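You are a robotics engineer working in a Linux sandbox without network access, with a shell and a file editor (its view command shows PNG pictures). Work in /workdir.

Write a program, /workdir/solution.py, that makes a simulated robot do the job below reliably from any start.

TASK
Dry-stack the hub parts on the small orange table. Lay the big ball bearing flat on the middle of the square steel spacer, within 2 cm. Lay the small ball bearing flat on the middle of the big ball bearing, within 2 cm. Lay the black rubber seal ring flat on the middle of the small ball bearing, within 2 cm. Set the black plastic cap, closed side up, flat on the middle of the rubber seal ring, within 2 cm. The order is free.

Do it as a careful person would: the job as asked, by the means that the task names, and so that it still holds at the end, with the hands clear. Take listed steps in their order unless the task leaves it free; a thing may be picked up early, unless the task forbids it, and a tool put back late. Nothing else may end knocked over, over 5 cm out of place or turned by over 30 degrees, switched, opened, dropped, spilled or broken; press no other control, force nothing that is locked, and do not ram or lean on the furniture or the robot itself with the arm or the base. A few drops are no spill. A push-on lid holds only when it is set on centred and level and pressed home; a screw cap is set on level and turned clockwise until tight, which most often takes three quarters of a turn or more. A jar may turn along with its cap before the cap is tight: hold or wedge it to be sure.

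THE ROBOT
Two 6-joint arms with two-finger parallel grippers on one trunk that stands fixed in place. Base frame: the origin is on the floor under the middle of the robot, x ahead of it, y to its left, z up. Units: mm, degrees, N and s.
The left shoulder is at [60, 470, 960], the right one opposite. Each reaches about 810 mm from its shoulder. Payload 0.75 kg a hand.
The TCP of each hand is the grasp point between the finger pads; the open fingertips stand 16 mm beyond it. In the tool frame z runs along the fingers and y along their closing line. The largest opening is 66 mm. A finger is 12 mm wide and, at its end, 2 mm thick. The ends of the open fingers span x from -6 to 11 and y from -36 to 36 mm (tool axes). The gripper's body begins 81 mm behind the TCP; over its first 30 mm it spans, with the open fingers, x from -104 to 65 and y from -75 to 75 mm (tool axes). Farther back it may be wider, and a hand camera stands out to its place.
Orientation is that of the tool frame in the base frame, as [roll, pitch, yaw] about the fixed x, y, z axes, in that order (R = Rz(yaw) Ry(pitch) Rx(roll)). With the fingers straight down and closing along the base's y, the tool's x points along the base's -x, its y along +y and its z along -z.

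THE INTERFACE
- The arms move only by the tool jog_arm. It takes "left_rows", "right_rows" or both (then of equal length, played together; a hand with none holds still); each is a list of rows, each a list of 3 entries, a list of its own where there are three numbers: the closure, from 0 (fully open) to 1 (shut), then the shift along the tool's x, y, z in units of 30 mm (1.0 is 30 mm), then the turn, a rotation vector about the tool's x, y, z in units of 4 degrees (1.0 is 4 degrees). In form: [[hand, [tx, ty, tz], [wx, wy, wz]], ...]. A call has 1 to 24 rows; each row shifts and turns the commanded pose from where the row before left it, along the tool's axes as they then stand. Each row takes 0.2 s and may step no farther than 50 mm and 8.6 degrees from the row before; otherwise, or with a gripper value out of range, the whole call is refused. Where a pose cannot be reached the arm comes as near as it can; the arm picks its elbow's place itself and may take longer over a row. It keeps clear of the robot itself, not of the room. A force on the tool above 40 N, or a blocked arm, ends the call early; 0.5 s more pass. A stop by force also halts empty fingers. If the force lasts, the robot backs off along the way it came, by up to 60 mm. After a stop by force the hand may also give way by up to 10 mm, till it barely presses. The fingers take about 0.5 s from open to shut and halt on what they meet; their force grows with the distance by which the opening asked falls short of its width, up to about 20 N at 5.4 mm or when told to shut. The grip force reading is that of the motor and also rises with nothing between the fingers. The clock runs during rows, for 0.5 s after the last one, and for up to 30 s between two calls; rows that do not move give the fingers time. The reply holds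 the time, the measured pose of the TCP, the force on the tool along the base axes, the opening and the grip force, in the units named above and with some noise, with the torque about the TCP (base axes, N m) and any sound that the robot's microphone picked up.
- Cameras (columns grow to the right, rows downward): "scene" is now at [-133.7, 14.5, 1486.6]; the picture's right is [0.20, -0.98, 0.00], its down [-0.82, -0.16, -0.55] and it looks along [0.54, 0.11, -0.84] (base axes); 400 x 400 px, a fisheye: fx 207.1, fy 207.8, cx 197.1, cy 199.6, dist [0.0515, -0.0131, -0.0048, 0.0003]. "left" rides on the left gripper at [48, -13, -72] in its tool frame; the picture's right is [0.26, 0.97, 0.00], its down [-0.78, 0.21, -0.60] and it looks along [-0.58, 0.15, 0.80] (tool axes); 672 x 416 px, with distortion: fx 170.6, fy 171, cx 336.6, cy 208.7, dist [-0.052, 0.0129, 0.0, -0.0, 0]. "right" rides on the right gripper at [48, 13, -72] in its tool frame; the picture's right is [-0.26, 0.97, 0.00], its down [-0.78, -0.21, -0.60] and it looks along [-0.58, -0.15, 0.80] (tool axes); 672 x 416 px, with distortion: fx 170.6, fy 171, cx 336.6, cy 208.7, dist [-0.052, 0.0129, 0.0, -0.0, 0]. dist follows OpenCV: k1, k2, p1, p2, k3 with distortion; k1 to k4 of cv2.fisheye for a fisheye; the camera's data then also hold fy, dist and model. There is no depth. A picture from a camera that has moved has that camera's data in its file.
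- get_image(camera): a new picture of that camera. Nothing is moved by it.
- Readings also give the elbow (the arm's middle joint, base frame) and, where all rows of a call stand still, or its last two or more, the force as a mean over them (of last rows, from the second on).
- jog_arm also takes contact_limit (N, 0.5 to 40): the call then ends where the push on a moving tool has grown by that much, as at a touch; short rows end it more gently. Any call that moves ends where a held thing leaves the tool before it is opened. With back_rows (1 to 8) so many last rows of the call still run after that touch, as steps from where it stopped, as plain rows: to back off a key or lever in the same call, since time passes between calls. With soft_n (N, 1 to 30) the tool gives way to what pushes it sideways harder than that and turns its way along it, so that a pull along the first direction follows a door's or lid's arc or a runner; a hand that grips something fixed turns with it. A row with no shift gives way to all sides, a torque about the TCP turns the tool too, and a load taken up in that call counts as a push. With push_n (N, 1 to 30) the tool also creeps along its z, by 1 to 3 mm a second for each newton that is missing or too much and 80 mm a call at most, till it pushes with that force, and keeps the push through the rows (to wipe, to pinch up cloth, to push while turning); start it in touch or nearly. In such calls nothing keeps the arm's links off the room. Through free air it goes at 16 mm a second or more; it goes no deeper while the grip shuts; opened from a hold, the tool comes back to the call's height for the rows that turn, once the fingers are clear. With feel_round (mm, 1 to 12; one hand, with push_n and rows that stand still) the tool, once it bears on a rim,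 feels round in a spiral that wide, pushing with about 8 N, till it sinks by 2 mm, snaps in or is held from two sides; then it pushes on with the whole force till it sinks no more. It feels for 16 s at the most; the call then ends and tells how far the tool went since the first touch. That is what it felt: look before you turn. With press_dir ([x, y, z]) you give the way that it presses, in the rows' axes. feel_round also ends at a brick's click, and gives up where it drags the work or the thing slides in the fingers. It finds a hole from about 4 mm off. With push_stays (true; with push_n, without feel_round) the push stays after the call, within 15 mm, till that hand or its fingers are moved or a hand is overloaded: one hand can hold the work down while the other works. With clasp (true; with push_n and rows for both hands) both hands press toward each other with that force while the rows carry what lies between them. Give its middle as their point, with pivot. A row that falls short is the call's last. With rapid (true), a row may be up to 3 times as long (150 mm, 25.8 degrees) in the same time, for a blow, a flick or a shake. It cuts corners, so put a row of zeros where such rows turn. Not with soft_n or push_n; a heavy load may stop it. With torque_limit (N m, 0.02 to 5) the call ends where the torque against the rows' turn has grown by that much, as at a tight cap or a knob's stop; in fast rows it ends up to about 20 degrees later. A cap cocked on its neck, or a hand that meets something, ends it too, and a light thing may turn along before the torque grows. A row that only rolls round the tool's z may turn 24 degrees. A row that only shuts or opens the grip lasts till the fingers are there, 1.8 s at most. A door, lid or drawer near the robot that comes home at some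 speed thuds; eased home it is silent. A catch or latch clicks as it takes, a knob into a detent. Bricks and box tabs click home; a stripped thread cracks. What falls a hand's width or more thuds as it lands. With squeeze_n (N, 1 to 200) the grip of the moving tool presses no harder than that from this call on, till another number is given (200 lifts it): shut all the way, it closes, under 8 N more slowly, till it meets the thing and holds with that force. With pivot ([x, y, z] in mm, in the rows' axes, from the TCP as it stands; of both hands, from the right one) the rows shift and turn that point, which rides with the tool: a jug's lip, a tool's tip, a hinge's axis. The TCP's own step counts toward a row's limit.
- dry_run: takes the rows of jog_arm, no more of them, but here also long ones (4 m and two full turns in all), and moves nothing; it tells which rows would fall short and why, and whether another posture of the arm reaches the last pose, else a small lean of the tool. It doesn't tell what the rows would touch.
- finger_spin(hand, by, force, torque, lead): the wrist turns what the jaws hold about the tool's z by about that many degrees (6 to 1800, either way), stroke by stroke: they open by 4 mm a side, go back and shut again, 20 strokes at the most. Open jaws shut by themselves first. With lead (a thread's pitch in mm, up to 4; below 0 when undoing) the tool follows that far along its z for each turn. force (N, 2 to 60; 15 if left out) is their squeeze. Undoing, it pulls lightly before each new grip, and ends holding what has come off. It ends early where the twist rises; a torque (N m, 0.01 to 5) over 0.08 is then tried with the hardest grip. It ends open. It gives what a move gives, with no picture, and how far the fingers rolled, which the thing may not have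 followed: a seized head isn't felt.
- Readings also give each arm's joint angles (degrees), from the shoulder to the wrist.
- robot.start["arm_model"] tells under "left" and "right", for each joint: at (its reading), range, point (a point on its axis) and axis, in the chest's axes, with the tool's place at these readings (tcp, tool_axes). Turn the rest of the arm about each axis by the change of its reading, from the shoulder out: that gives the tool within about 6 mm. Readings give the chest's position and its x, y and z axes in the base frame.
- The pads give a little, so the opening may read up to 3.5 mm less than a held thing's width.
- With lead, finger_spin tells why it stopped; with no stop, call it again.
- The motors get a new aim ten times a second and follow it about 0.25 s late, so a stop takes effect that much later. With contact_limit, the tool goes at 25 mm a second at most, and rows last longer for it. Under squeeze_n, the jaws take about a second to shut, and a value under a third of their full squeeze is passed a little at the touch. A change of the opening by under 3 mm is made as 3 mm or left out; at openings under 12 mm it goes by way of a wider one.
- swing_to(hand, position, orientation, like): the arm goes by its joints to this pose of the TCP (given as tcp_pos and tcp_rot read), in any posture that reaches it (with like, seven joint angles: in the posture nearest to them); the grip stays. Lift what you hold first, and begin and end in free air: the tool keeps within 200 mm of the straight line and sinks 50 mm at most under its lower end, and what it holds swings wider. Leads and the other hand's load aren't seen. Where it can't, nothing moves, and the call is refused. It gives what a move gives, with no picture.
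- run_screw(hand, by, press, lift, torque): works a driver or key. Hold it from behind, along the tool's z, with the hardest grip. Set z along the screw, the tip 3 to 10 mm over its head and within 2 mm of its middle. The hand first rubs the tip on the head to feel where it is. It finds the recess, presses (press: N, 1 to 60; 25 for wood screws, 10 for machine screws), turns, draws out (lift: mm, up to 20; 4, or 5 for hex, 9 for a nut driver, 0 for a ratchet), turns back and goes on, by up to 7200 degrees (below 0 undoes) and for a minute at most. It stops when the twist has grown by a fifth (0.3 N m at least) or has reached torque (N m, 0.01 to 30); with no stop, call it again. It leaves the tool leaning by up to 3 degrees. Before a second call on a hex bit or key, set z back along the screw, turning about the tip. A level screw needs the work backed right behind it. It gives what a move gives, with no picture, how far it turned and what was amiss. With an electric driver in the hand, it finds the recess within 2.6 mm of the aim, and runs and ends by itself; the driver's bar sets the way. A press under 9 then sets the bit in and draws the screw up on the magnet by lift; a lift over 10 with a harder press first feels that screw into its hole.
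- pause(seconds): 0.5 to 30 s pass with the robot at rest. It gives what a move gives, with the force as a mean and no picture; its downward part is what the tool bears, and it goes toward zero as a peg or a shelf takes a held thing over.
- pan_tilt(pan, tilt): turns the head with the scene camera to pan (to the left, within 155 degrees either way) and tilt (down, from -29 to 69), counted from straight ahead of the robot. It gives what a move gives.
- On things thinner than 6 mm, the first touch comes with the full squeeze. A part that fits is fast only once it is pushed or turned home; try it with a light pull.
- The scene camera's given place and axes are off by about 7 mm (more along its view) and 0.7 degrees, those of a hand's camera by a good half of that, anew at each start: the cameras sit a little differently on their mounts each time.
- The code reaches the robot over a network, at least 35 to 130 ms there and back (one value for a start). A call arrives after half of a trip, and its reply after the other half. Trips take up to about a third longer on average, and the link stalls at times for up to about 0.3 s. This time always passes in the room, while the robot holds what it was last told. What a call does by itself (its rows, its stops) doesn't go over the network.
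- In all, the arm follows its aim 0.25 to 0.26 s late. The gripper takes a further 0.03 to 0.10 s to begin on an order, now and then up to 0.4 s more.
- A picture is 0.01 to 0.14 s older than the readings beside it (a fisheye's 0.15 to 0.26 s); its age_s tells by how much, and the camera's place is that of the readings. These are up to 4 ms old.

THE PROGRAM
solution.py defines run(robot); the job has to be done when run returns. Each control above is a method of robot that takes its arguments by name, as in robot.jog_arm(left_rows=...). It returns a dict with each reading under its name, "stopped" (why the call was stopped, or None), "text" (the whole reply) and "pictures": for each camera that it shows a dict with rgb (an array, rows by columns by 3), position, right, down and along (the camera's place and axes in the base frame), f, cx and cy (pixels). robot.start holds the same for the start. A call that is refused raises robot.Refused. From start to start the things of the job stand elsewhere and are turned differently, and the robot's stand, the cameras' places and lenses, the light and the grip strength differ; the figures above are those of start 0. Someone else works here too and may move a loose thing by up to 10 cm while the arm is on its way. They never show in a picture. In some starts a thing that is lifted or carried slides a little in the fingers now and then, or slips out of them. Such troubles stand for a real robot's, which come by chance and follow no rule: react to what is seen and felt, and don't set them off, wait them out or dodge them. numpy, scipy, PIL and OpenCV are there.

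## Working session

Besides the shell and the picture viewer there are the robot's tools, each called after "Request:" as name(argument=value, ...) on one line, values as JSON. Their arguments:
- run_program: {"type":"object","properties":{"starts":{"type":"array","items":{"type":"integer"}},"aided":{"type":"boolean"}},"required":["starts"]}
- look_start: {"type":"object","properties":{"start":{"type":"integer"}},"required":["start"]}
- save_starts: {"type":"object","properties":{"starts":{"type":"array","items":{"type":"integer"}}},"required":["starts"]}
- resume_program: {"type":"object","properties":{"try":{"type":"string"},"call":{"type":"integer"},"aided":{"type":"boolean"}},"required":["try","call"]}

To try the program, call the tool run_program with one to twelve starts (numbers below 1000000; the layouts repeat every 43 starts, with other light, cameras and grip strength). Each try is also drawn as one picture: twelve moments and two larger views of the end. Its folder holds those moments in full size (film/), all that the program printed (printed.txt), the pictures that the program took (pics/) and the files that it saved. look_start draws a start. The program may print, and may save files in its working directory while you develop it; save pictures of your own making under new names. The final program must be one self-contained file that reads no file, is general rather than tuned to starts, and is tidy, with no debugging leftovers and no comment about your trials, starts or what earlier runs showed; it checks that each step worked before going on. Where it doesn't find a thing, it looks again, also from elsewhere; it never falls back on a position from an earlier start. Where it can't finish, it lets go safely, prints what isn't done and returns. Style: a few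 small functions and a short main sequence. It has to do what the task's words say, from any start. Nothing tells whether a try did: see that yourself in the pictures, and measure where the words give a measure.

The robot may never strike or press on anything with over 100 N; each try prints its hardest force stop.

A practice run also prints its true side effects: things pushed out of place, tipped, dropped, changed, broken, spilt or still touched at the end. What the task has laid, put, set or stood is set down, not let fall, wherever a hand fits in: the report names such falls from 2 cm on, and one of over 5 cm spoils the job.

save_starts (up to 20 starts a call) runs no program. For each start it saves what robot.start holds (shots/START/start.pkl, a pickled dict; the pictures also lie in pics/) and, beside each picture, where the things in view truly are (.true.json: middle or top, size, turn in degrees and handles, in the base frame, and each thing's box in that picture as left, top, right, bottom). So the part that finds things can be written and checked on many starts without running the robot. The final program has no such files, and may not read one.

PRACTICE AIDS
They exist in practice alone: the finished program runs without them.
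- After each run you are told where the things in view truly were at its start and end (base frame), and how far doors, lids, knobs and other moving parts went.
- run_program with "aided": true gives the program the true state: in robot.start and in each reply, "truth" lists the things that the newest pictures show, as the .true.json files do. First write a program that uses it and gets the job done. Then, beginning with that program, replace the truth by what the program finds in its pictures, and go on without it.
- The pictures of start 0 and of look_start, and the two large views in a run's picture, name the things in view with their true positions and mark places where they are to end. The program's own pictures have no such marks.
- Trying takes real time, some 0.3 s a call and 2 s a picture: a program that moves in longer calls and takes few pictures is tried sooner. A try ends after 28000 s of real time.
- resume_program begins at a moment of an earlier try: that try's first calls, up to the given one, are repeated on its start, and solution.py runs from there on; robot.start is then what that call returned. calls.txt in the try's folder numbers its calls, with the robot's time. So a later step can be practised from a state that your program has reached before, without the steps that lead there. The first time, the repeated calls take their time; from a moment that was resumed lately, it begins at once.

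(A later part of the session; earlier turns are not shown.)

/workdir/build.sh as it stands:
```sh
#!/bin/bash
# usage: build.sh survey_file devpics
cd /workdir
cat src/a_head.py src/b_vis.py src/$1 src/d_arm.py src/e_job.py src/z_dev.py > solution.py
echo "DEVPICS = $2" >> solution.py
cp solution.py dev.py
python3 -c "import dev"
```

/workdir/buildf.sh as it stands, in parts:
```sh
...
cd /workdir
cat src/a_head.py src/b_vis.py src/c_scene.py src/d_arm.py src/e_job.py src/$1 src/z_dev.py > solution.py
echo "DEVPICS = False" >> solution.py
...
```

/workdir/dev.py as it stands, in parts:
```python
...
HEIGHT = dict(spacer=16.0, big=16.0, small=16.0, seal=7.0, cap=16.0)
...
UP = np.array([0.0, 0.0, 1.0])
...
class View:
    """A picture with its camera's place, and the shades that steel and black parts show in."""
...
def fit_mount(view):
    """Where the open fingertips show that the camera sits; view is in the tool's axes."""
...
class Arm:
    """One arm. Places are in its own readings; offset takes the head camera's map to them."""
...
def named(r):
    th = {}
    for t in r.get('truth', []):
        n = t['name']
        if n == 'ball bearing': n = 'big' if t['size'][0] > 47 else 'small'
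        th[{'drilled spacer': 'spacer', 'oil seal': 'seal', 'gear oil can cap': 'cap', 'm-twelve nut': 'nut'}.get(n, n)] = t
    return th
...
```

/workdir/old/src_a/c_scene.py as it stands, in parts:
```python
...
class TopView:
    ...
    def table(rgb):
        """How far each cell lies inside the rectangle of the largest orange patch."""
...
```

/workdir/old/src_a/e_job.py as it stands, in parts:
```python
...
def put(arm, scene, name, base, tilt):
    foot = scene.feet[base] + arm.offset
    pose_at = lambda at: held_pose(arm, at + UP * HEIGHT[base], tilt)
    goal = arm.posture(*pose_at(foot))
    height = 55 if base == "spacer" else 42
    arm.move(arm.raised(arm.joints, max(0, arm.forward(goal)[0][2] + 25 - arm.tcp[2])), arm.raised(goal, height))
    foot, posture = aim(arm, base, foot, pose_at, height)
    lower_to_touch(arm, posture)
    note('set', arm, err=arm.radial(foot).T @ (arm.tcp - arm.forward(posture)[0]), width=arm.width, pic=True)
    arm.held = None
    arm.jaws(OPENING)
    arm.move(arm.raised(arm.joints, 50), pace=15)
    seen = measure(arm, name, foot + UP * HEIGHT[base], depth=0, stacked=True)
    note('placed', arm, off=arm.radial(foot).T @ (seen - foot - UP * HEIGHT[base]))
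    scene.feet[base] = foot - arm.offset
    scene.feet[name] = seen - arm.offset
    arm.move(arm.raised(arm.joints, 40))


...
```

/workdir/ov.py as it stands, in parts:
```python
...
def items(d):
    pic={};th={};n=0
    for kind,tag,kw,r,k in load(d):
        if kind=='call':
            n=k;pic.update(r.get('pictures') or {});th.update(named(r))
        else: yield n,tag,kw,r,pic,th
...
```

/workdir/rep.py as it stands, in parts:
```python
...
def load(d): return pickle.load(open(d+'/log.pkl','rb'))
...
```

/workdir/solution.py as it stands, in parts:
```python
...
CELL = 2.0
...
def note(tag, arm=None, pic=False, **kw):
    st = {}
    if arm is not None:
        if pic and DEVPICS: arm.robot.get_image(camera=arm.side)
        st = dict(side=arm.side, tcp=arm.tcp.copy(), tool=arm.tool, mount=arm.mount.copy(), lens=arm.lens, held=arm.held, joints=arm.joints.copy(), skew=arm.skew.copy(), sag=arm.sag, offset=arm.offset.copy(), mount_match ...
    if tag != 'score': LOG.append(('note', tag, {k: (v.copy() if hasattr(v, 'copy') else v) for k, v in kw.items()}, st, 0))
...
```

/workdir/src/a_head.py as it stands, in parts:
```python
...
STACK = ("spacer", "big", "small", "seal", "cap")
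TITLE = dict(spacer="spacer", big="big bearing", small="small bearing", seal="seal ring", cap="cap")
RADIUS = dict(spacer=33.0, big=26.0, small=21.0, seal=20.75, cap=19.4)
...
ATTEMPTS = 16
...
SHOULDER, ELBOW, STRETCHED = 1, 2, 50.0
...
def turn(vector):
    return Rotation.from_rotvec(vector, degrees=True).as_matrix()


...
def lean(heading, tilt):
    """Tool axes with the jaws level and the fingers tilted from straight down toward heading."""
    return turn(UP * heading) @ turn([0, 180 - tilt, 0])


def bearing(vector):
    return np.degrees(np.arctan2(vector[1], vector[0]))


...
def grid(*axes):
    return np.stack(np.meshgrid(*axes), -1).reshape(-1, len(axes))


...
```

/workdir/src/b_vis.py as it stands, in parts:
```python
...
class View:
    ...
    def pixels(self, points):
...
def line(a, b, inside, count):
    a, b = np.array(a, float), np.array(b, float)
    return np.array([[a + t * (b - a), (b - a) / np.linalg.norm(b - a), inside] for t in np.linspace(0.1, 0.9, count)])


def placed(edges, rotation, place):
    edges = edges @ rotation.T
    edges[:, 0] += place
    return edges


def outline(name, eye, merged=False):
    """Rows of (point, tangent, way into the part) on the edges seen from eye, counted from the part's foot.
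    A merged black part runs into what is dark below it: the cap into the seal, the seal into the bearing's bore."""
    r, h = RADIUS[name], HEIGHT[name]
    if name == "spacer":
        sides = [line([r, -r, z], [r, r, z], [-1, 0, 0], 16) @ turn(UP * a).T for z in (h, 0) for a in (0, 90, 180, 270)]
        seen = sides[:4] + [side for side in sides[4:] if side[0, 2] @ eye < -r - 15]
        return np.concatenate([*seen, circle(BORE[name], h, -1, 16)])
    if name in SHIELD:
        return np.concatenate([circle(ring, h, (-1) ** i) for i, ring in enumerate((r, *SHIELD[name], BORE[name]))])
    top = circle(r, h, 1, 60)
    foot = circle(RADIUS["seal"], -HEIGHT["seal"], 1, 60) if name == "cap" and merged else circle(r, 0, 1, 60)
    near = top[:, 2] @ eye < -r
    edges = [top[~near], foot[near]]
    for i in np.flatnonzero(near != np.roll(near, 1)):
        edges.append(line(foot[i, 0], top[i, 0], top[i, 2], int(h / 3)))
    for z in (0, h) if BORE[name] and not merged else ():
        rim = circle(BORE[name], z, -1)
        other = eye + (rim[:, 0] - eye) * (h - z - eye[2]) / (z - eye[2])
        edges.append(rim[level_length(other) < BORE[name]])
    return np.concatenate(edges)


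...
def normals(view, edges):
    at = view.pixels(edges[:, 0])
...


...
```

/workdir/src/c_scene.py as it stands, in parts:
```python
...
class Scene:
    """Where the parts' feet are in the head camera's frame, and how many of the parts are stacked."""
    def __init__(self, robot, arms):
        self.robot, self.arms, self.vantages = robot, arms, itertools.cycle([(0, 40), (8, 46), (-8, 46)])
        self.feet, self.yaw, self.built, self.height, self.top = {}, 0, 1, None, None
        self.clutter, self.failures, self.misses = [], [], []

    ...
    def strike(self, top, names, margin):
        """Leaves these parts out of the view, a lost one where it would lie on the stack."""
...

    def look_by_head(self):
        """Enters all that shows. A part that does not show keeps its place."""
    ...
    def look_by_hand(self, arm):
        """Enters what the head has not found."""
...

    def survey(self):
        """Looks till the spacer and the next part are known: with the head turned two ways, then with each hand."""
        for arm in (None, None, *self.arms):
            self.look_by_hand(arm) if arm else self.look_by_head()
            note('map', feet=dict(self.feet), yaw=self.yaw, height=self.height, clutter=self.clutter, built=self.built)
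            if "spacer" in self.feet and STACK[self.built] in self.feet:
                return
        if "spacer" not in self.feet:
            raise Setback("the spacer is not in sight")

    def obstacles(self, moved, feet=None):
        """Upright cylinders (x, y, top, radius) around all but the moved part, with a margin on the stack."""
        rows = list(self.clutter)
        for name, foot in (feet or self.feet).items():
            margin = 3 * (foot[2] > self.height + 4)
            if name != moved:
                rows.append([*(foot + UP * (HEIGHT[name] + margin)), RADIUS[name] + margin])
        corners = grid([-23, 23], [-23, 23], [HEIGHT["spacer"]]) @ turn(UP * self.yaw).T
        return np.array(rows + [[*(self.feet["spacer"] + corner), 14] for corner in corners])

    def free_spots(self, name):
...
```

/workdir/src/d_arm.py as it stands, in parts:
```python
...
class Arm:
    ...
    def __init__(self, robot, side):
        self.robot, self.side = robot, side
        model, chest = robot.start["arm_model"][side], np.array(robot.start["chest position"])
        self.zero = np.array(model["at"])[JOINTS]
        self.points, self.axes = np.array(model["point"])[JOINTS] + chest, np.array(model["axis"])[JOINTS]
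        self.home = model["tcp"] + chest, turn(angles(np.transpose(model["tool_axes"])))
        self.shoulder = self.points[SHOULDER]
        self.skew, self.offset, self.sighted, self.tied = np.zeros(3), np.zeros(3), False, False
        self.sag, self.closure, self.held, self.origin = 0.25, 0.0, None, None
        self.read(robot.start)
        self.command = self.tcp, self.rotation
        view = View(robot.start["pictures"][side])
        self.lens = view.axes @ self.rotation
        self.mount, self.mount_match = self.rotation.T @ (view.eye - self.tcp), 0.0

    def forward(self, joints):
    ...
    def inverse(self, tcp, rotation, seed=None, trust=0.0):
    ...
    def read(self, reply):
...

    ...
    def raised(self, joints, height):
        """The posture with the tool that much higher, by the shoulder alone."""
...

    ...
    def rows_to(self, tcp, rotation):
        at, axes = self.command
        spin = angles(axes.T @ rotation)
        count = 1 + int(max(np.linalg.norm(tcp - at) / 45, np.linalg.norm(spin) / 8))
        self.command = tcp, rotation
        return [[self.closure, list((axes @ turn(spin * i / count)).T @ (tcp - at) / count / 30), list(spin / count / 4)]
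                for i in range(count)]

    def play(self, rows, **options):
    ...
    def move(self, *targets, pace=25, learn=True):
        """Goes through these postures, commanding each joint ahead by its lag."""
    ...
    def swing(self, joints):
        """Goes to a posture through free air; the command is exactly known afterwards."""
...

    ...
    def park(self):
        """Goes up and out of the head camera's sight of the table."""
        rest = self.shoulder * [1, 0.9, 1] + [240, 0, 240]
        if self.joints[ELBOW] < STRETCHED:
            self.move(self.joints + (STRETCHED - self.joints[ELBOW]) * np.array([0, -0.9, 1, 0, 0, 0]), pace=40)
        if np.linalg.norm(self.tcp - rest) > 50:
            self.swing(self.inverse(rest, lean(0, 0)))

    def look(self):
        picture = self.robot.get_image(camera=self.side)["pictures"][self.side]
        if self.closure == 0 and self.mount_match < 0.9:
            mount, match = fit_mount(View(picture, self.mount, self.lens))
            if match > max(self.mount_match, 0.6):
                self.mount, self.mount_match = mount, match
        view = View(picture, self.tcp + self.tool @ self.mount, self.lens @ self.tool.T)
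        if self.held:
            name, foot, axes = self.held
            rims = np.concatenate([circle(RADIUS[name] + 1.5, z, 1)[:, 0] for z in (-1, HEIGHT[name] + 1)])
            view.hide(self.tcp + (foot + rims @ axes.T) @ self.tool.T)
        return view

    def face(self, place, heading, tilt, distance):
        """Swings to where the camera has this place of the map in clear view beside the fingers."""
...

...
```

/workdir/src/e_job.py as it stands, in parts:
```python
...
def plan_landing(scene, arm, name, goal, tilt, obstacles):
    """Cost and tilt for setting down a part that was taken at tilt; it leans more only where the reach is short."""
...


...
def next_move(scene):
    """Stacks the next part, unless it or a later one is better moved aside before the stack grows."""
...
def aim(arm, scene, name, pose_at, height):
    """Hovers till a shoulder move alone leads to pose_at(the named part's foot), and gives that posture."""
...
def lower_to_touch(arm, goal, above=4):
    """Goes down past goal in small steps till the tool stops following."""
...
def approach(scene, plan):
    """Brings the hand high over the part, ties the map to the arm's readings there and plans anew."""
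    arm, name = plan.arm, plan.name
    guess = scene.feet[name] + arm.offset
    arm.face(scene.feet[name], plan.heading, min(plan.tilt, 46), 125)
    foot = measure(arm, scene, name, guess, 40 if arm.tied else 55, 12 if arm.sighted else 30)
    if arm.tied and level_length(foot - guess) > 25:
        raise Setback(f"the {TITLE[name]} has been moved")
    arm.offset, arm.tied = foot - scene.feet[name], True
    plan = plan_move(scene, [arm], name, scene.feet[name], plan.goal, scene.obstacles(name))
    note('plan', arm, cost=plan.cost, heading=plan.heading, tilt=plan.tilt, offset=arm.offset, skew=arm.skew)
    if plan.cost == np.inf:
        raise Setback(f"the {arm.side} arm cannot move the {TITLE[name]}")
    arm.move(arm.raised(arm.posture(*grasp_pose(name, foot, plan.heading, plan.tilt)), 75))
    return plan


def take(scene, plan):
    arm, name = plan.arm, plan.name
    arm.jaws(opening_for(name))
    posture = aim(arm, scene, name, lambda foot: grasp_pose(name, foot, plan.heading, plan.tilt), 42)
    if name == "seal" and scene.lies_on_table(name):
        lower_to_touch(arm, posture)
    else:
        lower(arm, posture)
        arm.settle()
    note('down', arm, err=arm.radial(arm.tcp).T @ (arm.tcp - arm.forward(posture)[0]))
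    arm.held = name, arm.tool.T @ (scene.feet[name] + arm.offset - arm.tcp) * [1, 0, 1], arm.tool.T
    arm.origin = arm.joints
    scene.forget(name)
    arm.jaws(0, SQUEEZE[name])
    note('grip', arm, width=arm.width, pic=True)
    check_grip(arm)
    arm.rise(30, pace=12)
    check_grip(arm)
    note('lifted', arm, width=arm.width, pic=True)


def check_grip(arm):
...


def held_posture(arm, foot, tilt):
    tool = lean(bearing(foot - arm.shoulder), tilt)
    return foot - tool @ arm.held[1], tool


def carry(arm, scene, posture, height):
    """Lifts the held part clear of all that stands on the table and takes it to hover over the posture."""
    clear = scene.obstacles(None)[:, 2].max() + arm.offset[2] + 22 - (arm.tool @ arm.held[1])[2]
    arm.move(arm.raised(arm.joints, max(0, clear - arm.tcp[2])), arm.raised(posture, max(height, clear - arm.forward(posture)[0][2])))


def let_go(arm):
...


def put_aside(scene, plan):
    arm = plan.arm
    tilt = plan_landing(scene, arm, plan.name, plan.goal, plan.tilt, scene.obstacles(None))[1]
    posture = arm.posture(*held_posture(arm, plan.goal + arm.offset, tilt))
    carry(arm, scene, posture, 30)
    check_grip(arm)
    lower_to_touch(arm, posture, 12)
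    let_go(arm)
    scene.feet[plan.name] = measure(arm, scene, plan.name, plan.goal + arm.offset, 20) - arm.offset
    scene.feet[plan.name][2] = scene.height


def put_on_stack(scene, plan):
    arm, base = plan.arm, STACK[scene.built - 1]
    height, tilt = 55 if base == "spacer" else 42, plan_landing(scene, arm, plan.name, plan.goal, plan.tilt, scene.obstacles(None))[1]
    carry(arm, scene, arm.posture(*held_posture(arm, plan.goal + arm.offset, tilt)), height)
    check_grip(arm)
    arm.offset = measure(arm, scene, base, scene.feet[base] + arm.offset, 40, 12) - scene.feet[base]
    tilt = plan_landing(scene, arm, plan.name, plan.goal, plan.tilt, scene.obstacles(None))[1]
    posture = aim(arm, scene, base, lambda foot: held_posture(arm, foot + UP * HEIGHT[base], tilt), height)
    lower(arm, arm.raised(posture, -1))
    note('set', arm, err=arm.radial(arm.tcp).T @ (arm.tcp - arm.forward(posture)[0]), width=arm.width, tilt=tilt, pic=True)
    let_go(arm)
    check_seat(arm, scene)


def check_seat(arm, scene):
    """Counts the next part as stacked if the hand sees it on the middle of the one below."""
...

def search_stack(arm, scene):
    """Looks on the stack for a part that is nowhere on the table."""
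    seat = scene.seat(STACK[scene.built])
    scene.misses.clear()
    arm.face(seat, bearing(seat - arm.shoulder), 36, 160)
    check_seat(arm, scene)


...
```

```bash
cd /workdir; cat > t29.py <<'E'
import sys,glob,pickle,numpy as np,collections
from dev import named,HEIGHT,UP
np.set_printoptions(precision=0,suppress=True)
N=0;S=0
for d in sorted(sum((glob.glob('runs/'+a) for a in sys.argv[1:]),[])):
    out={};th={}
    for kind,tag,kw,r,n in pickle.load(open(d+'/log.pkl','rb')):
        if kind=='call': new=named(r);th.update(new);last=new or (last if 'last' in dir() else {})
        elif tag=='measure' and r['held'] and kw['match']>.5 and r['held'][0] in last:
            nm,foot,ax=r['held'];b=kw['name']
            true=np.array(th[nm]['centre'])-th[b]['centre']
            bel=r['tcp']+r['tool']@(foot+ax@UP*HEIGHT[nm]/2)-(kw['foot']+UP*HEIGHT[b]/2)
            out[nm]=(r['tool'].T@(true-bel),(true-bel)[2],th[nm].get('tilt'))
    N+=1;big={k:v for k,v in out.items() if np.linalg.norm(v[0])>4.5}
    if big: S+=1;print(d[5:],' '.join(f'{k}{v[0]} dz{v[1]:.0f} t{v[2]}' for k,v in big.items()))
print(N,S)
E
python3 t29.py '009*' '010*' '012*' '013*' '014*' '015*'
```

```text
010_start56 big[ 5. -1.  4.] dz-6 t5
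010_start76 cap[  2.   1. -10.] dz3 t5
012_start103 big[0. 0. 5.] dz-4 t1
56 3
```

```bash
cd /workdir; cat > t30.py <<'E'
import sys,glob,pickle,numpy as np
from dev import *
R=[]
for d in sorted(glob.glob('runs/01[23]*')):
    L=pickle.load(open(d+'/log.pkl','rb'));st=L[0][3];fin={}
    for kind,tag,kw,r,n in L:
        if kind=='note' and r: fin[r['side']]=r
    class Rb: start=st
    for s,r in fin.items():
        a=Arm(Rb,s);m,k=fit_mount(View(st['pictures'][s],a.mount,a.lens))
        R.append([k,r['mount_match'],np.linalg.norm(m-r['mount']),a.tcp[2],a.width])
np.set_printoptions(precision=2);R=np.array(R);print(np.percentile(R,[0,10,50,90,100],0));print(R[R[:,2]>1])
E
python3 t30.py
```

```text
[[   0.76    0.77    0.01 1145.1    65.9 ]
 [   0.83    0.85    0.03 1151.32   65.9 ]
 [   0.95    0.97    0.08 1152.     66.  ]
 [   0.99    1.      0.25 1152.7    66.08]
 [   1.      1.      1.08 1173.9    66.1 ]]
[[   0.82    0.78    1.08 1151.7    66.  ]]
```

```bash
cd /workdir; python3 - <<'E'
def sub(f,a,b,n=1):
    s=open(f).read(); assert s.count(a)==1,(f,a,s.count(a)); s=s.replace(a,b); open(f,'w').write(s)
f='src/c_scene.py'
sub(f,'''        for arm in (None, None, *self.arms):
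            self.look_by_hand(arm) if arm else self.look_by_head()
''','''        for look in [self.look_by_head] * 2 + [functools.partial(self.look_by_hand, arm) for arm in self.arms]:
            look()
''')
sub(f,'''        rows = list(self.clutter)
''','''        rows, corners = list(self.clutter), grid([-23, 23], [-23, 23], [HEIGHT["spacer"]]) @ turn(UP * self.yaw).T
''')
sub(f,'''        corners = grid([-23, 23], [-23, 23], [HEIGHT["spacer"]]) @ turn(UP * self.yaw).T
        return np.array(rows + [[*(self.feet["spacer"] + corner), 14] for corner in corners])
''','''            if name == "spacer":
                rows += [[*(foot + corner), 14] for corner in corners]
        return np.reshape(rows, (-1, 4))
''')
sub(f,'self.clutter, self.failures, self.misses = [], [], []','self.clutter, self.failures, self.misses, self.carrier = [], [], [], arms[0]')
f='src/d_arm.py'
sub(f,'''        self.shoulder = self.points[SHOULDER]
''','''        self.shoulder = self.points[SHOULDER]
        self.rest = self.shoulder * [1, 0.9, 1] + [240, 0, 240]
''')
sub(f,'''        self.mount, self.mount_match = self.rotation.T @ (view.eye - self.tcp), 0.0
''','''        self.mount, self.mount_match = self.rotation.T @ (view.eye - self.tcp), 0.6
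        self.calibrate(view.data)
''')
sub(f,'''        rest = self.shoulder * [1, 0.9, 1] + [240, 0, 240]
        if self.joints[ELBOW]''','''        if self.joints[ELBOW]''')
sub(f,'''        if np.linalg.norm(self.tcp - rest) > 50:
            self.swing(self.inverse(rest, lean(0, 0)))
''','''        self.swing(self.inverse(self.rest, lean(0, 0)))

    def calibrate(self, picture):
        """Keeps the camera's place from the picture that shows the open fingertips best."""
        if self.closure == 0 and self.mount_match < 0.9:
            mount, match = fit_mount(View(picture, self.mount, self.lens))
            if match > self.mount_match:
                self.mount, self.mount_match = mount, match
''')
sub(f,'''        if self.closure == 0 and self.mount_match < 0.9:
            mount, match = fit_mount(View(picture, self.mount, self.lens))
            if match > max(self.mount_match, 0.6):
                self.mount, self.mount_match = mount, match
        view =''','''        self.calibrate(picture)
        view =''')
sub(f,'''    def look(self):
''','''    def look(self):
        """The hand camera's view, without the part that the hand holds."""
''')
f='src/e_job.py'
sub(f,'''    arm.origin = arm.joints
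''','''    arm.origin, scene.carrier = arm.joints, arm
''')
sub(f,'''    clear = scene.obstacles(None)[:, 2].max() + arm.offset[2] + 22 - (arm.tool @ arm.held[1])[2]
    arm.move(arm.raised(arm.joints, max(0, clear - arm.tcp[2])), arm.raised(posture, max(height, clear - arm.forward(posture)[0][2])))
''','''    highest = scene.obstacles(None)[:, 2].max(initial=scene.height + HEIGHT["spacer"])
    clear = highest + arm.offset[2] + 22 - (arm.tool @ arm.held[1])[2]
    arm.move(arm.raised(arm.joints, max(0, clear - arm.tcp[2])),
             arm.raised(posture, max(height, clear - arm.forward(posture)[0][2])))
    check_grip(arm)
''')
sub(f,'''    carry(arm, scene, posture, 30)
    check_grip(arm)
''','''    carry(arm, scene, posture, 30)
''')
sub(f,''', tilt)), height)
    check_grip(arm)
''',''', tilt)), height)
''')
s=open(f).read()
a=s.index('def search_stack')
s=s[:a]+'''def search_stack(scene):
    """Looks on the stack for a part that is nowhere on the table."""
    arm, seat = scene.carrier, scene.seat(STACK[scene.built])
    scene.misses.clear()
    arm.face(seat, bearing(seat - arm.shoulder), 36, 160)
    check_seat(arm, scene)


def set_back(arm, scene):
    """Sets a part that is still in the fingers down where it came from."""
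    arm.swing(arm.raised(arm.joints, 5))
    if arm.width > RADIUS[arm.held[0]]:
        carry(arm, scene, arm.origin, 25)
        lower_to_touch(arm, arm.origin, 8)


def withdraw(arm, scene):
    """Empties the hand, lifts it clear and parks it. After a stop this goes on from where the hand is."""
    for _ in range(4):
        try:
            if arm.held:
                set_back(arm, scene)
            if arm.closure or np.linalg.norm(arm.tcp - arm.rest) > 50:
                let_go(arm)
                arm.park()
            return
        except (Setback, arm.robot.Refused) as setback:
            print(setback)


# ---------------------------------------------------------------- the job

def move_part(scene, plan):
    try:
        plan = approach(scene, plan)
        take(scene, plan)
        put_down = put_on_stack if plan.goal[2] > scene.height else put_aside
        put_down(scene, plan)
    except (Setback, scene.robot.Refused):
        scene.failures.append(plan)
        plan.arm.tied = False
        raise


def advance(scene):
    """Looks at the table and makes one move toward the finished stack."""
    try:
        scene.survey()
        if STACK[scene.built] in scene.feet:
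            move_part(scene, next_move(scene))
        else:
            search_stack(scene)
    except (Setback, scene.robot.Refused) as setback:
        note('setback', scene.carrier, why=str(setback), width=scene.carrier.width)
        print(setback)


def run(robot):
    scene = Scene(robot, [Arm(robot, side) for side in ("left", "right")])
    for attempt in itertools.count():
        for arm in scene.arms:
            withdraw(arm, scene)
        left = [TITLE[name] for name in STACK[scene.built:]]
        if not left or attempt == ATTEMPTS:
            break
        advance(scene)
    print("Not stacked: " + ", ".join(left) if left else "All parts are stacked.")
'''
s=s.replace('''    arm, name = plan.arm, plan.name
    guess = scene.feet[name] + arm.offset
''','''    arm, name = plan.arm, plan.name
    note('choose', arm, name=plan.name, cost=plan.cost, goal=plan.goal)
    guess = scene.feet[name] + arm.offset
''')
open(f,'w').write(s)
E
cat > final.sh <<'E'
#!/bin/bash
cd /workdir
cat src/a_head.py src/b_vis.py src/c_scene.py src/d_arm.py src/e_job.py | grep -v "^ *note(" > solution.py
python3 -c "import solution"; grep -c "" solution.py; awk 'length>120{print FILENAME": "FNR": "length}' solution.py
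E
chmod +x final.sh; ./build.sh c_scene.py False; ./final.sh; python3 -m pyflakes solution.py 2>&1 | head
```

```text
903
solution.py: 137: 121
solution.py: 204: 124
solution.py: 326: 124
solution.py: 335: 131
solution.py: 386: 121
solution.py: 471: 122
solution.py: 524: 121
solution.py: 697: 121
solution.py: 817: 134
python3.13: No module named pyflakes
```

```bash
cd /workdir; python3 - <<'E'
def sub(f,a,b,n=1):
    s=open(f).read(); assert s.count(a)==1,(f,a,s.count(a)); s=s.replace(a,b); open(f,'w').write(s)
f='src/e_job.py'
sub(f,'''[0][2])))
    check_grip(arm)
''','''[0][2])))
''')
sub(f,'''    carry(arm, scene, posture, 30)
''','''    carry(arm, scene, posture, 30)
    check_grip(arm)
''')
sub(f,''', tilt)), height)
''',''', tilt)), height)
    check_grip(arm)
''')
sub(f,'''    for _ in range(4):
        try:
            if arm.held:
''','''    for attempt in range(5):
        try:
            if arm.held and attempt < 3:
''')
sub(f,'''    height, tilt = 55 if base == "spacer" else 42, plan_landing(scene, arm, plan.name, plan.goal, plan.tilt, scene.obstacles(None))[1]
    carry(arm, scene, arm.posture(*held_posture(arm, plan.goal + arm.offset, tilt)), height)
''','''    height = 55 if base == "spacer" else 42
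    carry(arm, scene, arm.posture(*landing_pose(scene, plan, plan.goal + arm.offset)), height)
''')
sub(f,'''    tilt = plan_landing(scene, arm, plan.name, plan.goal, plan.tilt, scene.obstacles(None))[1]
    posture = aim(arm, scene, base, lambda foot: held_posture(arm, foot + UP * HEIGHT[base], tilt), height)
''','''    posture = aim(arm, scene, base, lambda foot: landing_pose(scene, plan, foot + UP * HEIGHT[base]), height)
''')
sub(f,''', width=arm.width, tilt=tilt, pic=True)''',''', width=arm.width, pic=True)''')
sub(f,'''    tilt = plan_landing(scene, arm, plan.name, plan.goal, plan.tilt, scene.obstacles(None))[1]
    posture = arm.posture(*held_posture(arm, plan.goal + arm.offset, tilt))
''','''    posture = arm.posture(*landing_pose(scene, plan, plan.goal + arm.offset))
''')
sub(f,'''def held_posture(arm, foot, tilt):
    tool = lean(bearing(foot - arm.shoulder), tilt)
    return foot - tool @ arm.held[1], tool
''','''def landing_pose(scene, plan, foot):
    """TCP and tool axes that put the held part's foot there."""
    _, tilt = plan_landing(scene, plan.arm, plan.name, plan.goal, plan.tilt, scene.obstacles(None))
    tool = lean(bearing(foot - plan.arm.shoulder), tilt)
    return foot - tool @ plan.arm.held[1], tool
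''')
E
./final.sh; for n in 137 204 326 335 386 471 524 697; do sed -n ${n}p solution.py; done
```

```text
904
solution.py: 137: 121
solution.py: 204: 124
solution.py: 326: 124
solution.py: 335: 131
solution.py: 386: 121
solution.py: 471: 122
solution.py: 524: 121
solution.py: 697: 121
        sides = [line([r, -r, z], [r, r, z], [-1, 0, 0], 16) @ turn(UP * a).T for z in (h, 0) for a in (0, 90, 180, 270)]
            at, across = view.pixels(feet[:, None] + edges[:, 0]), probe * normals(view, placed(edges, np.eye(3), guess))[1]
        return [[*(self.places[round(row), round(column)] + lean_back), radius * CELL] for (column, row), radius in circles]
        x, _ = refine(view, name, lambda x: placed(edges, turn(UP * yaw), foot + [*x[:2], 0] + ray * x[2]), [0] * 3, [10, 10, 200])
        self.strike(self.top, [name for name in STACK[:self.built + 1] if name not in loose or name not in self.feet], 6)
            step = np.linalg.solve(slope.T @ slope + (trust + 1e-3) * np.eye(6), slope.T @ miss + trust * (seed - joints))
        return [[self.closure, list((axes @ turn(spin * i / count)).T @ (tcp - at) / count / 30), list(spin / count / 4)]
    """Finds the part's foot near guess. Unless the part leans on something, its seeming tilt corrects the arm's skew."""
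```

```bash
cd /workdir; python3 - <<'E'
def sub(f,a,b,n=1):
    s=open(f).read(); assert s.count(a)==n,(f,a,s.count(a)); s=s.replace(a,b); open(f,'w').write(s)
f='src/e_job.py'
sub(f,'''def landing_pose(scene, plan, foot):
    """TCP and tool axes that put the held part's foot there."""
    _, tilt = plan_landing(scene, plan.arm, plan.name, plan.goal, plan.tilt, scene.obstacles(None))
    tool = lean(bearing(foot - plan.arm.shoulder), tilt)
    return foot - tool @ plan.arm.held[1], tool
''','''def landing_tilt(scene, plan):
    return plan_landing(scene, plan.arm, plan.name, plan.goal, plan.tilt, scene.obstacles(None))[1]


def held_pose(arm, foot, tilt):
    """TCP and tool axes that put the held part's foot there."""
    tool = lean(bearing(foot - arm.shoulder), tilt)
    return foot - tool @ arm.held[1], tool
''')
sub(f,'landing_pose(scene, plan, plan.goal + arm.offset)','held_pose(arm, plan.goal + arm.offset, landing_tilt(scene, plan))',2)
sub(f,'''    posture = aim(arm, scene, base, lambda foot: landing_pose(scene, plan, foot + UP * HEIGHT[base]), height)
''','''    tilt = landing_tilt(scene, plan)
    posture = aim(arm, scene, base, lambda foot: held_pose(arm, foot + UP * HEIGHT[base], tilt), height)
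''')
sub(f,'''"""Finds the part's foot near guess. Unless the part leans on something, its seeming tilt corrects the arm's skew."""''','''"""Finds the part's foot near guess. Where the part lies flat, its seeming tilt corrects the arm's skew."""''')
f='src/b_vis.py'
sub(f,'''        sides = [line([r, -r, z], [r, r, z], [-1, 0, 0], 16) @ turn(UP * a).T for z in (h, 0) for a in (0, 90, 180, 270)]
''','''        sides = [line([r, -r, z], [r, r, z], [-1, 0, 0], 16) @ turn(UP * 90 * i).T for z in (h, 0) for i in range(4)]
''')
sub(f,'''            at, across = view.pixels(feet[:, None] + edges[:, 0]), probe * normals(view, placed(edges, np.eye(3), guess))[1]
''','''            at = view.pixels(feet[:, None] + edges[:, 0])
            across = probe * normals(view, placed(edges, np.eye(3), guess))[1]
''')
f='src/c_scene.py'
sub(f,'''        return [[*(self.places[round(row), round(column)] + lean_back), radius * CELL] for (column, row), radius in circles]
''','''        return [[*(self.places[round(row), round(column)] + lean_back), r * CELL] for (column, row), r in circles]
''')
sub(f,'''ray * x[2]), [0] * 3, [10, 10, 200])''','''ray * x[2]),
                      start=[0, 0, 0], spread=[10, 10, 200])''')
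sub(f,'''        self.strike(self.top, [name for name in STACK[:self.built + 1] if name not in loose or name not in self.feet], 6)
''','''        self.strike(self.top, set(STACK[:self.built + 1]) - (set(loose) & set(self.feet)), 6)
''')
f='src/d_arm.py'
sub(f,'''            step = np.linalg.solve(slope.T @ slope + (trust + 1e-3) * np.eye(6), slope.T @ miss + trust * (seed - joints))
''','''            step = np.linalg.solve(slope.T @ slope + (trust + 1e-3) * np.eye(6),
                                   slope.T @ miss + trust * (seed - joints))
''')
sub(f,'''        self.command = tcp, rotation
        return [[self.closure, list((axes @ turn(spin * i / count)).T @ (tcp - at) / count / 30), list(spin / count / 4)]
                for i in range(count)]
''','''        shifts = [(axes @ turn(spin * i / count)).T @ (tcp - at) / count for i in range(count)]
        self.command = tcp, rotation
        return [[self.closure, list(shift / 30), list(spin / count / 4)] for shift in shifts]
''')
E
./build.sh c_scene.py False; ./final.sh; grep -n "note\|DEV\|truth" solution.py
```

```text
911
```

Request:
run_program(starts=[148,149,150,151,152,153,154,155,156,157,158,159])

```text
start 148: the program ran to its end; ended at 158 s after 133 calls; force stops 0; side effects: none; picture: runs/016_start148/film.png
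truly, at the start (base frame, mm): ball bearing middle [388.0, 139.0, 993.0], turned 45.0 degrees; drilled spacer middle [358.0, 21.0, 993.0], turned 43.0 degrees; ball bearing middle [323.0, -119.0, 993.0], turned -38.0 degrees; oil seal middle [502.0, 100.0, 988.0], turned 87.0 degrees; gear oil can cap middle [513.0, -108.0, 993.0], turned 10.0 degrees; gearbox jack lever middle [244.0, 138.0, 855.0], turned to -0.0 degrees (shut 0.0, open 34.0); m-twelve nut middle [575.0, -90.0, 990.0], turned -90.0 degrees; gearbox table middle [500.0, 0.0, 848.0], slid to -0.0 (shut 0.0, open 90.0)
truly, at the end (base frame, mm): ball bearing middle [358.0, 19.0, 1009.0], turned 36.0 degrees; drilled spacer middle [358.0, 21.0, 993.0], turned 43.0 degrees; ball bearing middle [357.0, 20.0, 1025.0], turned -35.0 degrees; oil seal middle [356.0, 20.0, 1036.0], turned 72.0 degrees; gear oil can cap middle [355.0, 21.0, 1048.0], turned 8.0 degrees
truly, parts that move: gearbox jack lever turns from 0 (shut) to 34 (open) degrees: -0 at the start, -0 to -0 on the way, -0 at the end; gearbox table slides from 0 (shut) to 90 (open) mm: -0 at the start, -0 to -0 on the way, -0 at the end; gearbox jack release valve turns from 0 (shut) to 90 (open) degrees: 0 at the start, 0 to 0 on the way, 0 at the end
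the cap is not where it was
All parts are stacked.

start 149: the program ran to its end; ended at 151 s after 114 calls; force stops 0; side effects: none; picture: runs/016_start149/film.png
truly, at the start (base frame, mm): ball bearing middle [379.0, 102.0, 993.0], turned -25.0 degrees; drilled spacer middle [431.0, -15.0, 993.0], turned 74.0 degrees; ball bearing middle [323.0, -99.0, 993.0], turned 145.0 degrees; oil seal middle [531.0, 84.0, 988.0], turned -98.0 degrees; gear oil can cap middle [407.0, -115.0, 993.0], turned -44.0 degrees; gearbox jack lever middle [244.0, 138.0, 855.0], turned to -0.0 degrees (shut 0.0, open 34.0); m-twelve nut middle [565.0, -90.0, 990.0], turned -90.0 degrees; gearbox table middle [500.0, 0.0, 848.0], slid to -0.0 (shut 0.0, open 90.0)
truly, at the end (base frame, mm): ball bearing middle [433.0, -16.0, 1009.0], turned -29.0 degrees; drilled spacer middle [431.0, -15.0, 993.0], turned 74.0 degrees; ball bearing middle [432.0, -16.0, 1025.0], turned 140.0 degrees; oil seal middle [429.0, -13.0, 1036.0], turned -112.0 degrees; gear oil can cap middle [429.0, -13.0, 1048.0], turned -43.0 degrees
truly, parts that move: gearbox jack lever turns from 0 (shut) to 34 (open) degrees: -0 at the start, -0 to -0 on the way, -0 at the end; gearbox table slides from 0 (shut) to 90 (open) mm: -0 at the start, -0 to -0 on the way, -0 at the end; gearbox jack release valve turns from 0 (shut) to 90 (open) degrees: 0 at the start, 0 to 0 on the way, 0 at the end
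All parts are stacked.

start 150: the program ran to its end; ended at 198 s after 150 calls; force stops 0; side effects: none; picture: runs/016_start150/film.png
truly, at the start (base frame, mm): ball bearing middle [356.0, 25.0, 993.0], turned 135.0 degrees; drilled spacer middle [487.0, 55.0, 993.0], turned -84.0 degrees; ball bearing middle [348.0, -56.0, 993.0], turned -134.0 degrees; oil seal middle [564.0, 58.0, 988.0], turned -151.0 degrees; gear oil can cap middle [577.0, -21.0, 993.0], turned 37.0 degrees; gearbox jack lever middle [244.0, 138.0, 855.0], turned to -0.0 degrees (shut 0.0, open 34.0); gearbox table middle [500.0, 0.0, 848.0], slid to -0.0 (shut 0.0, open 90.0); m-twelve nut middle [664.0, -90.0, 990.0], turned -90.0 degrees
truly, at the end (base frame, mm): ball bearing middle [486.0, 57.0, 1009.0], turned 149.0 degrees; drilled spacer middle [487.0, 55.0, 993.0], turned -84.0 degrees; ball bearing middle [487.0, 58.0, 1025.0], turned -116.0 degrees; oil seal middle [486.0, 60.0, 1036.0], turned 171.0 degrees; gear oil can cap middle [486.0, 61.0, 1048.0], turned 43.0 degrees
truly, parts that move: gearbox jack lever turns from 0 (shut) to 34 (open) degrees: -0 at the start, -0 to -0 on the way, -0 at the end; gearbox table slides from 0 (shut) to 90 (open) mm: -0 at the start, -0 to -0 on the way, -0 at the end; gearbox jack release valve turns from 0 (shut) to 90 (open) degrees: 0 at the start, 0 to 0 on the way, 0 at the end
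All parts are stacked.

start 151: the program ran to its end; ended at 177 s after 135 calls; force stops 0; side effects: none; picture: runs/016_start151/film.png
truly, at the start (base frame, mm): ball bearing middle [385.0, 92.0, 993.0], turned 167.0 degrees; drilled spacer middle [464.0, -7.0, 993.0], turned -117.0 degrees; ball bearing middle [338.0, -116.0, 993.0], turned 72.0 degrees; oil seal middle [482.0, 119.0, 988.0], turned 92.0 degrees; gear oil can cap middle [479.0, -125.0, 993.0], turned -129.0 degrees; gearbox jack lever middle [244.0, 138.0, 855.0], turned to -0.0 degrees (shut 0.0, open 34.0); m-twelve nut middle [581.0, -90.0, 990.0], turned -90.0 degrees; gearbox table middle [500.0, 0.0, 848.0], slid to -0.0 (shut 0.0, open 90.0)
truly, at the end (base frame, mm): ball bearing middle [464.0, -7.0, 1009.0], turned 169.0 degrees; drilled spacer middle [464.0, -7.0, 993.0], turned -117.0 degrees; ball bearing middle [464.0, -6.0, 1025.0], turned 64.0 degrees; oil seal middle [464.0, -7.0, 1036.0], turned 83.0 degrees; gear oil can cap middle [464.0, -6.0, 1048.0], turned -95.0 degrees
truly, parts that move: gearbox jack lever turns from 0 (shut) to 34 (open) degrees: -0 at the start, -0 to -0 on the way, -0 at the end; gearbox table slides from 0 (shut) to 90 (open) mm: -0 at the start, -0 to -0 on the way, -0 at the end; gearbox jack release valve turns from 0 (shut) to 90 (open) degrees: 0 at the start, 0 to 0 on the way, 0 at the end
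the cap is not where it was
All parts are stacked.

start 152: the program ran to its end; ended at 166 s after 132 calls; force stops 0; side effects: none; picture: runs/016_start152/film.png
truly, at the start (base frame, mm): ball bearing middle [347.0, 50.0, 993.0], turned 75.0 degrees; drilled spacer middle [452.0, -81.0, 993.0], turned -124.0 degrees; ball bearing middle [354.0, -100.0, 993.0], turned -22.0 degrees; oil seal middle [466.0, 111.0, 988.0], turned -175.0 degrees; gear oil can cap middle [524.0, 7.0, 993.0], turned 72.0 degrees; gearbox jack lever middle [244.0, 138.0, 855.0], turned to -0.0 degrees (shut 0.0, open 34.0); m-twelve nut middle [582.0, -90.0, 990.0], turned -90.0 degrees; gearbox table middle [500.0, 0.0, 848.0], slid to -0.0 (shut 0.0, open 90.0)
truly, at the end (base frame, mm): ball bearing middle [452.0, -80.0, 1009.0], turned 58.0 degrees; drilled spacer middle [452.0, -81.0, 993.0], turned -124.0 degrees; ball bearing middle [453.0, -79.0, 1025.0], turned -28.0 degrees; oil seal middle [454.0, -78.0, 1036.0], turned 173.0 degrees; gear oil can cap middle [455.0, -78.0, 1048.0], turned 63.0 degrees
truly, parts that move: gearbox jack lever turns from 0 (shut) to 34 (open) degrees: -0 at the start, -0 to -0 on the way, -0 at the end; gearbox table slides from 0 (shut) to 90 (open) mm: -0 at the start, -0 to -0 on the way, -0 at the end; gearbox jack release valve turns from 0 (shut) to 90 (open) degrees: 0 at the start, 0 to 0 on the way, 0 at the end
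All parts are stacked.

start 153: the program ran to its end; ended at 147 s after 118 calls; force stops 0; side effects: none; picture: runs/016_start153/film.png
truly, at the start (base frame, mm): ball bearing middle [380.0, 59.0, 993.0], turned -84.0 degrees; drilled spacer middle [329.0, -61.0, 993.0], turned -167.0 degrees; ball bearing middle [370.0, -147.0, 993.0], turned 51.0 degrees; oil seal middle [471.0, 16.0, 988.0], turned 32.0 degrees; gear oil can cap middle [524.0, -123.0, 993.0], turned 124.0 degrees; m-twelve nut middle [581.0, -90.0, 990.0], turned -90.0 degrees; gearbox jack lever middle [244.0, 138.0, 855.0], turned to -0.0 degrees (shut 0.0, open 34.0); gearbox table middle [500.0, 0.0, 848.0], slid to -0.0 (shut 0.0, open 90.0)
truly, at the end (base frame, mm): ball bearing middle [328.0, -61.0, 1009.0], turned -94.0 degrees; drilled spacer middle [329.0, -61.0, 993.0], turned -167.0 degrees; ball bearing middle [329.0, -62.0, 1025.0], turned 61.0 degrees; oil seal middle [328.0, -62.0, 1036.0], turned 17.0 degrees; gear oil can cap middle [329.0, -63.0, 1048.0], turned 144.0 degrees
truly, parts that move: gearbox jack lever turns from 0 (shut) to 34 (open) degrees: -0 at the start, -0 to -0 on the way, -0 at the end; gearbox table slides from 0 (shut) to 90 (open) mm: -0 at the start, -0 to -0 on the way, -0 at the end; gearbox jack release valve turns from 0 (shut) to 90 (open) degrees: 0 at the start, 0 to 0 on the way, 0 at the end
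All parts are stacked.

start 154: the program ran to its end; ended at 151 s after 118 calls; force stops 0; side effects: none; picture: runs/016_start154/film.png
truly, at the start (base frame, mm): ball bearing middle [595.0, 110.0, 993.0], turned 177.0 degrees; drilled spacer middle [521.0, -62.0, 993.0], turned -157.0 degrees; ball bearing middle [409.0, -47.0, 993.0], turned 47.0 degrees; gear oil can cap middle [549.0, -168.0, 993.0], turned -13.0 degrees; m-twelve nut middle [619.0, -180.0, 990.0], turned -135.0 degrees
truly, at the end (base frame, mm): ball bearing middle [523.0, -62.0, 1009.0], turned 161.0 degrees; drilled spacer middle [521.0, -62.0, 993.0], turned -157.0 degrees; ball bearing middle [522.0, -62.0, 1025.0], turned 36.0 degrees; oil seal middle [521.0, -61.0, 1036.0], turned 103.0 degrees; gear oil can cap middle [522.0, -61.0, 1048.0], turned -4.0 degrees
truly, parts that move: gearbox jack lever turns from 0 (shut) to 34 (open) degrees: -0 at the start, -0 to -0 on the way, -0 at the end; gearbox table slides from 0 (shut) to 90 (open) mm: -0 at the start, -0 to -0 on the way, -0 at the end
All parts are stacked.

start 155: the program ran to its end; ended at 194 s after 141 calls; force stops 0; side effects: none; picture: runs/016_start155/film.png
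truly, at the start (base frame, mm): ball bearing middle [444.0, 108.0, 993.0], turned 18.0 degrees; drilled spacer middle [612.0, -67.0, 993.0], turned -145.0 degrees; ball bearing middle [390.0, -50.0, 993.0], turned -16.0 degrees; oil seal middle [615.0, 46.0, 988.0], turned 50.0 degrees; gear oil can cap middle [490.0, -27.0, 993.0], turned 4.0 degrees; gearbox jack lever middle [294.0, 188.0, 855.0], turned to -0.0 degrees (shut 0.0, open 34.0); gearbox table middle [550.0, 50.0, 848.0], slid to -0.0 (shut 0.0, open 90.0)
truly, at the end (base frame, mm): ball bearing middle [612.0, -65.0, 1009.0], turned -2.0 degrees; drilled spacer middle [612.0, -67.0, 993.0], turned -145.0 degrees; ball bearing middle [611.0, -64.0, 1025.0], turned -32.0 degrees; oil seal middle [609.0, -65.0, 1036.0], turned 16.0 degrees; gear oil can cap middle [609.0, -64.0, 1048.0], turned -5.0 degrees; gearbox jack lever middle [294.0, 188.0, 855.0], turned to -0.0 degrees (shut 0.0, open 34.0)
truly, parts that move: gearbox jack lever turns from 0 (shut) to 34 (open) degrees: -0 at the start, -0 to -0 on the way, -0 at the end; gearbox table slides from 0 (shut) to 90 (open) mm: -0 at the start, -0 to -0 on the way, -0 at the end; gearbox jack release valve turns from 0 (shut) to 90 (open) degrees: 0 at the start, 0 to 0 on the way, 0 at the end
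All parts are stacked.

start 156: the program ran to its end; ended at 155 s after 121 calls; force stops 0; side effects: none; picture: runs/016_start156/film.png
truly, at the start (base frame, mm): ball bearing middle [566.0, -10.0, 993.0], turned 157.0 degrees; drilled spacer middle [342.0, 14.0, 993.0], turned -97.0 degrees; ball bearing middle [575.0, 90.0, 993.0], turned 157.0 degrees; oil seal middle [438.0, -94.0, 988.0], turned 106.0 degrees; gear oil can cap middle [383.0, 188.0, 993.0], turned 28.0 degrees; m-twelve nut middle [275.0, 140.0, 990.0], turned 90.0 degrees; gearbox table middle [450.0, 50.0, 848.0], slid to -0.0 (shut 0.0, open 90.0)
truly, at the end (base frame, mm): ball bearing middle [343.0, 15.0, 1009.0], turned 174.0 degrees; drilled spacer middle [342.0, 14.0, 993.0], turned -97.0 degrees; ball bearing middle [343.0, 14.0, 1025.0], turned 136.0 degrees; oil seal middle [342.0, 12.0, 1036.0], turned 121.0 degrees; gear oil can cap middle [343.0, 13.0, 1048.0], turned 13.0 degrees
truly, parts that move: gearbox table slides from 0 (shut) to 90 (open) mm: -0 at the start, -0 to -0 on the way, -0 at the end; gearbox jack lever turns from 0 (shut) to 34 (open) degrees: -0 at the start, -0 to -0 on the way, -0 at the end
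All parts are stacked.

start 157: the program ran to its end; ended at 154 s after 120 calls; force stops 0; side effects: none; picture: runs/016_start157/film.png
truly, at the start (base frame, mm): ball bearing middle [347.0, 52.0, 993.0], turned -89.0 degrees; drilled spacer middle [561.0, 57.0, 993.0], turned 127.0 degrees; ball bearing middle [444.0, -140.0, 993.0], turned -55.0 degrees; oil seal middle [644.0, 144.0, 988.0], turned 172.0 degrees; gear oil can cap middle [550.0, -48.0, 993.0], turned -114.0 degrees; gearbox jack lever middle [244.0, 138.0, 855.0], turned to -0.0 degrees (shut 0.0, open 34.0); gearbox table middle [500.0, 0.0, 848.0], slid to -0.0 (shut 0.0, open 90.0); m-twelve nut middle [653.0, -90.0, 990.0], turned -90.0 degrees
truly, at the end (base frame, mm): ball bearing middle [562.0, 56.0, 1009.0], turned -73.0 degrees; drilled spacer middle [561.0, 57.0, 993.0], turned 127.0 degrees; ball bearing middle [563.0, 56.0, 1025.0], turned -37.0 degrees; oil seal middle [561.0, 58.0, 1036.0], turned 162.0 degrees; gear oil can cap middle [562.0, 58.0, 1048.0], turned -108.0 degrees; gearbox jack lever middle [244.0, 138.0, 855.0], turned to -0.0 degrees (shut 0.0, open 34.0)
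truly, parts that move: gearbox jack lever turns from 0 (shut) to 34 (open) degrees: -0 at the start, -0 to -0 on the way, -0 at the end; gearbox table slides from 0 (shut) to 90 (open) mm: -0 at the start, -0 to -0 on the way, -0 at the end; gearbox jack release valve turns from 0 (shut) to 90 (open) degrees: 0 at the start, 0 to 0 on the way, 0 at the end
All parts are stacked.

start 158: the program ran to its end; ended at 128 s after 81 calls; force stops 0; side effects: none; picture: runs/016_start158/film.png
truly, at the start (base frame, mm): ball bearing middle [395.0, 133.0, 993.0], turned 19.0 degrees; drilled spacer middle [364.0, -38.0, 993.0], turned -117.0 degrees; ball bearing middle [358.0, -132.0, 993.0], turned -177.0 degrees; oil seal middle [509.0, 124.0, 988.0], turned 81.0 degrees; gear oil can cap middle [602.0, -35.0, 993.0], turned -157.0 degrees; gearbox jack lever middle [244.0, 138.0, 855.0], turned to -0.0 degrees (shut 0.0, open 34.0); gearbox table middle [500.0, 0.0, 848.0], slid to -0.0 (shut 0.0, open 90.0); m-twelve nut middle [676.0, -90.0, 990.0], turned -90.0 degrees
truly, at the end (base frame, mm): ball bearing middle [365.0, -39.0, 1009.0], turned 6.0 degrees; drilled spacer middle [364.0, -38.0, 993.0], turned -117.0 degrees; ball bearing middle [358.0, -132.0, 993.0], turned -177.0 degrees; oil seal middle [509.0, 124.0, 989.0], turned 81.0 degrees; gear oil can cap middle [602.0, -35.0, 993.0], turned -157.0 degrees
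truly, parts that move: gearbox jack lever turns from 0 (shut) to 34 (open) degrees: -0 at the start, -0 to -0 on the way, -0 at the end; gearbox table slides from 0 (shut) to 90 (open) mm: -0 at the start, -0 to -0 on the way, -0 at the end; gearbox jack release valve turns from 0 (shut) to 90 (open) degrees: 0 at the start, 0 to 0 on the way, 0 at the end
the big bearing is not where it was
the small bearing is not where it was
no arm can get at the small bearing
no arm can get at the small bearing
no arm can get at the small bearing
no arm can get at the small bearing
no arm can get at the small bearing
no arm can get at the small bearing
no arm can get at the small bearing
no arm can get at the small bearing
no arm can get at the small bearing
no arm can get at the small bearing
no arm can get at the small bearing
no arm can get at the small bearing
no arm can get at the small bearing
Not stacked: small bearing, seal ring, cap

start 159: the program ran to its end; ended at 161 s after 124 calls; force stops 0; side effects: none; picture: runs/016_start159/film.png
truly, at the start (base frame, mm): ball bearing middle [365.0, 96.0, 993.0], turned 144.0 degrees; drilled spacer middle [461.0, 35.0, 993.0], turned 35.0 degrees; ball bearing middle [375.0, -118.0, 993.0], turned -43.0 degrees; oil seal middle [571.0, 119.0, 988.0], turned 117.0 degrees; gear oil can cap middle [492.0, -74.0, 993.0], turned 102.0 degrees; gearbox jack lever middle [244.0, 138.0, 855.0], turned to -0.0 degrees (shut 0.0, open 34.0); m-twelve nut middle [570.0, -90.0, 990.0], turned -90.0 degrees; gearbox table middle [500.0, 0.0, 848.0], slid to -0.0 (shut 0.0, open 90.0)
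truly, at the end (base frame, mm): ball bearing middle [462.0, 34.0, 1009.0], turned 149.0 degrees; drilled spacer middle [461.0, 35.0, 993.0], turned 35.0 degrees; ball bearing middle [462.0, 34.0, 1025.0], turned -49.0 degrees; oil seal middle [461.0, 34.0, 1036.0], turned 107.0 degrees; gear oil can cap middle [461.0, 34.0, 1048.0], turned 108.0 degrees
truly, parts that move: gearbox jack lever turns from 0 (shut) to 34 (open) degrees: -0 at the start, -0 to -0 on the way, -0 at the end; gearbox table slides from 0 (shut) to 90 (open) mm: -0 at the start, -0 to -0 on the way, -0 at the end; gearbox jack release valve turns from 0 (shut) to 90 (open) degrees: 0 at the start, 0 to 0 on the way, 0 at the end
All parts are stacked.
```

```bash
cd /workdir; cp solution.py old/final_016.py; ./build.sh c_scene.py False
```

```text
(no output)
```

Request:
run_program(starts=[158], aided=true)

```text
start 158: the program ran to its end; ended at 147 s after 115 calls; force stops 0; side effects: none; picture: runs/017_start158/film.png
truly, at the start (base frame, mm): ball bearing middle [395.0, 133.0, 993.0], turned 19.0 degrees; drilled spacer middle [364.0, -38.0, 993.0], turned -117.0 degrees; ball bearing middle [358.0, -132.0, 993.0], turned -177.0 degrees; oil seal middle [509.0, 124.0, 988.0], turned 81.0 degrees; gear oil can cap middle [602.0, -35.0, 993.0], turned -157.0 degrees; gearbox jack lever middle [244.0, 138.0, 855.0], turned to -0.0 degrees (shut 0.0, open 34.0); gearbox table middle [500.0, 0.0, 848.0], slid to -0.0 (shut 0.0, open 90.0); m-twelve nut middle [676.0, -90.0, 990.0], turned -90.0 degrees
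truly, at the end (base frame, mm): ball bearing middle [366.0, -42.0, 1009.0], turned 16.0 degrees; drilled spacer middle [364.0, -38.0, 993.0], turned -117.0 degrees; ball bearing middle [365.0, -42.0, 1025.0], turned -174.0 degrees; oil seal middle [365.0, -41.0, 1036.0], turned 62.0 degrees; gear oil can cap middle [365.0, -43.0, 1048.0], turned -141.0 degrees
truly, parts that move: gearbox jack lever turns from 0 (shut) to 34 (open) degrees: -0 at the start, -0 to -0 on the way, -0 at the end; gearbox table slides from 0 (shut) to 90 (open) mm: -0 at the start, -0 to -0 on the way, -0 at the end; gearbox jack release valve turns from 0 (shut) to 90 (open) degrees: 0 at the start, 0 to 0 on the way, 0 at the end
All parts are stacked.
```

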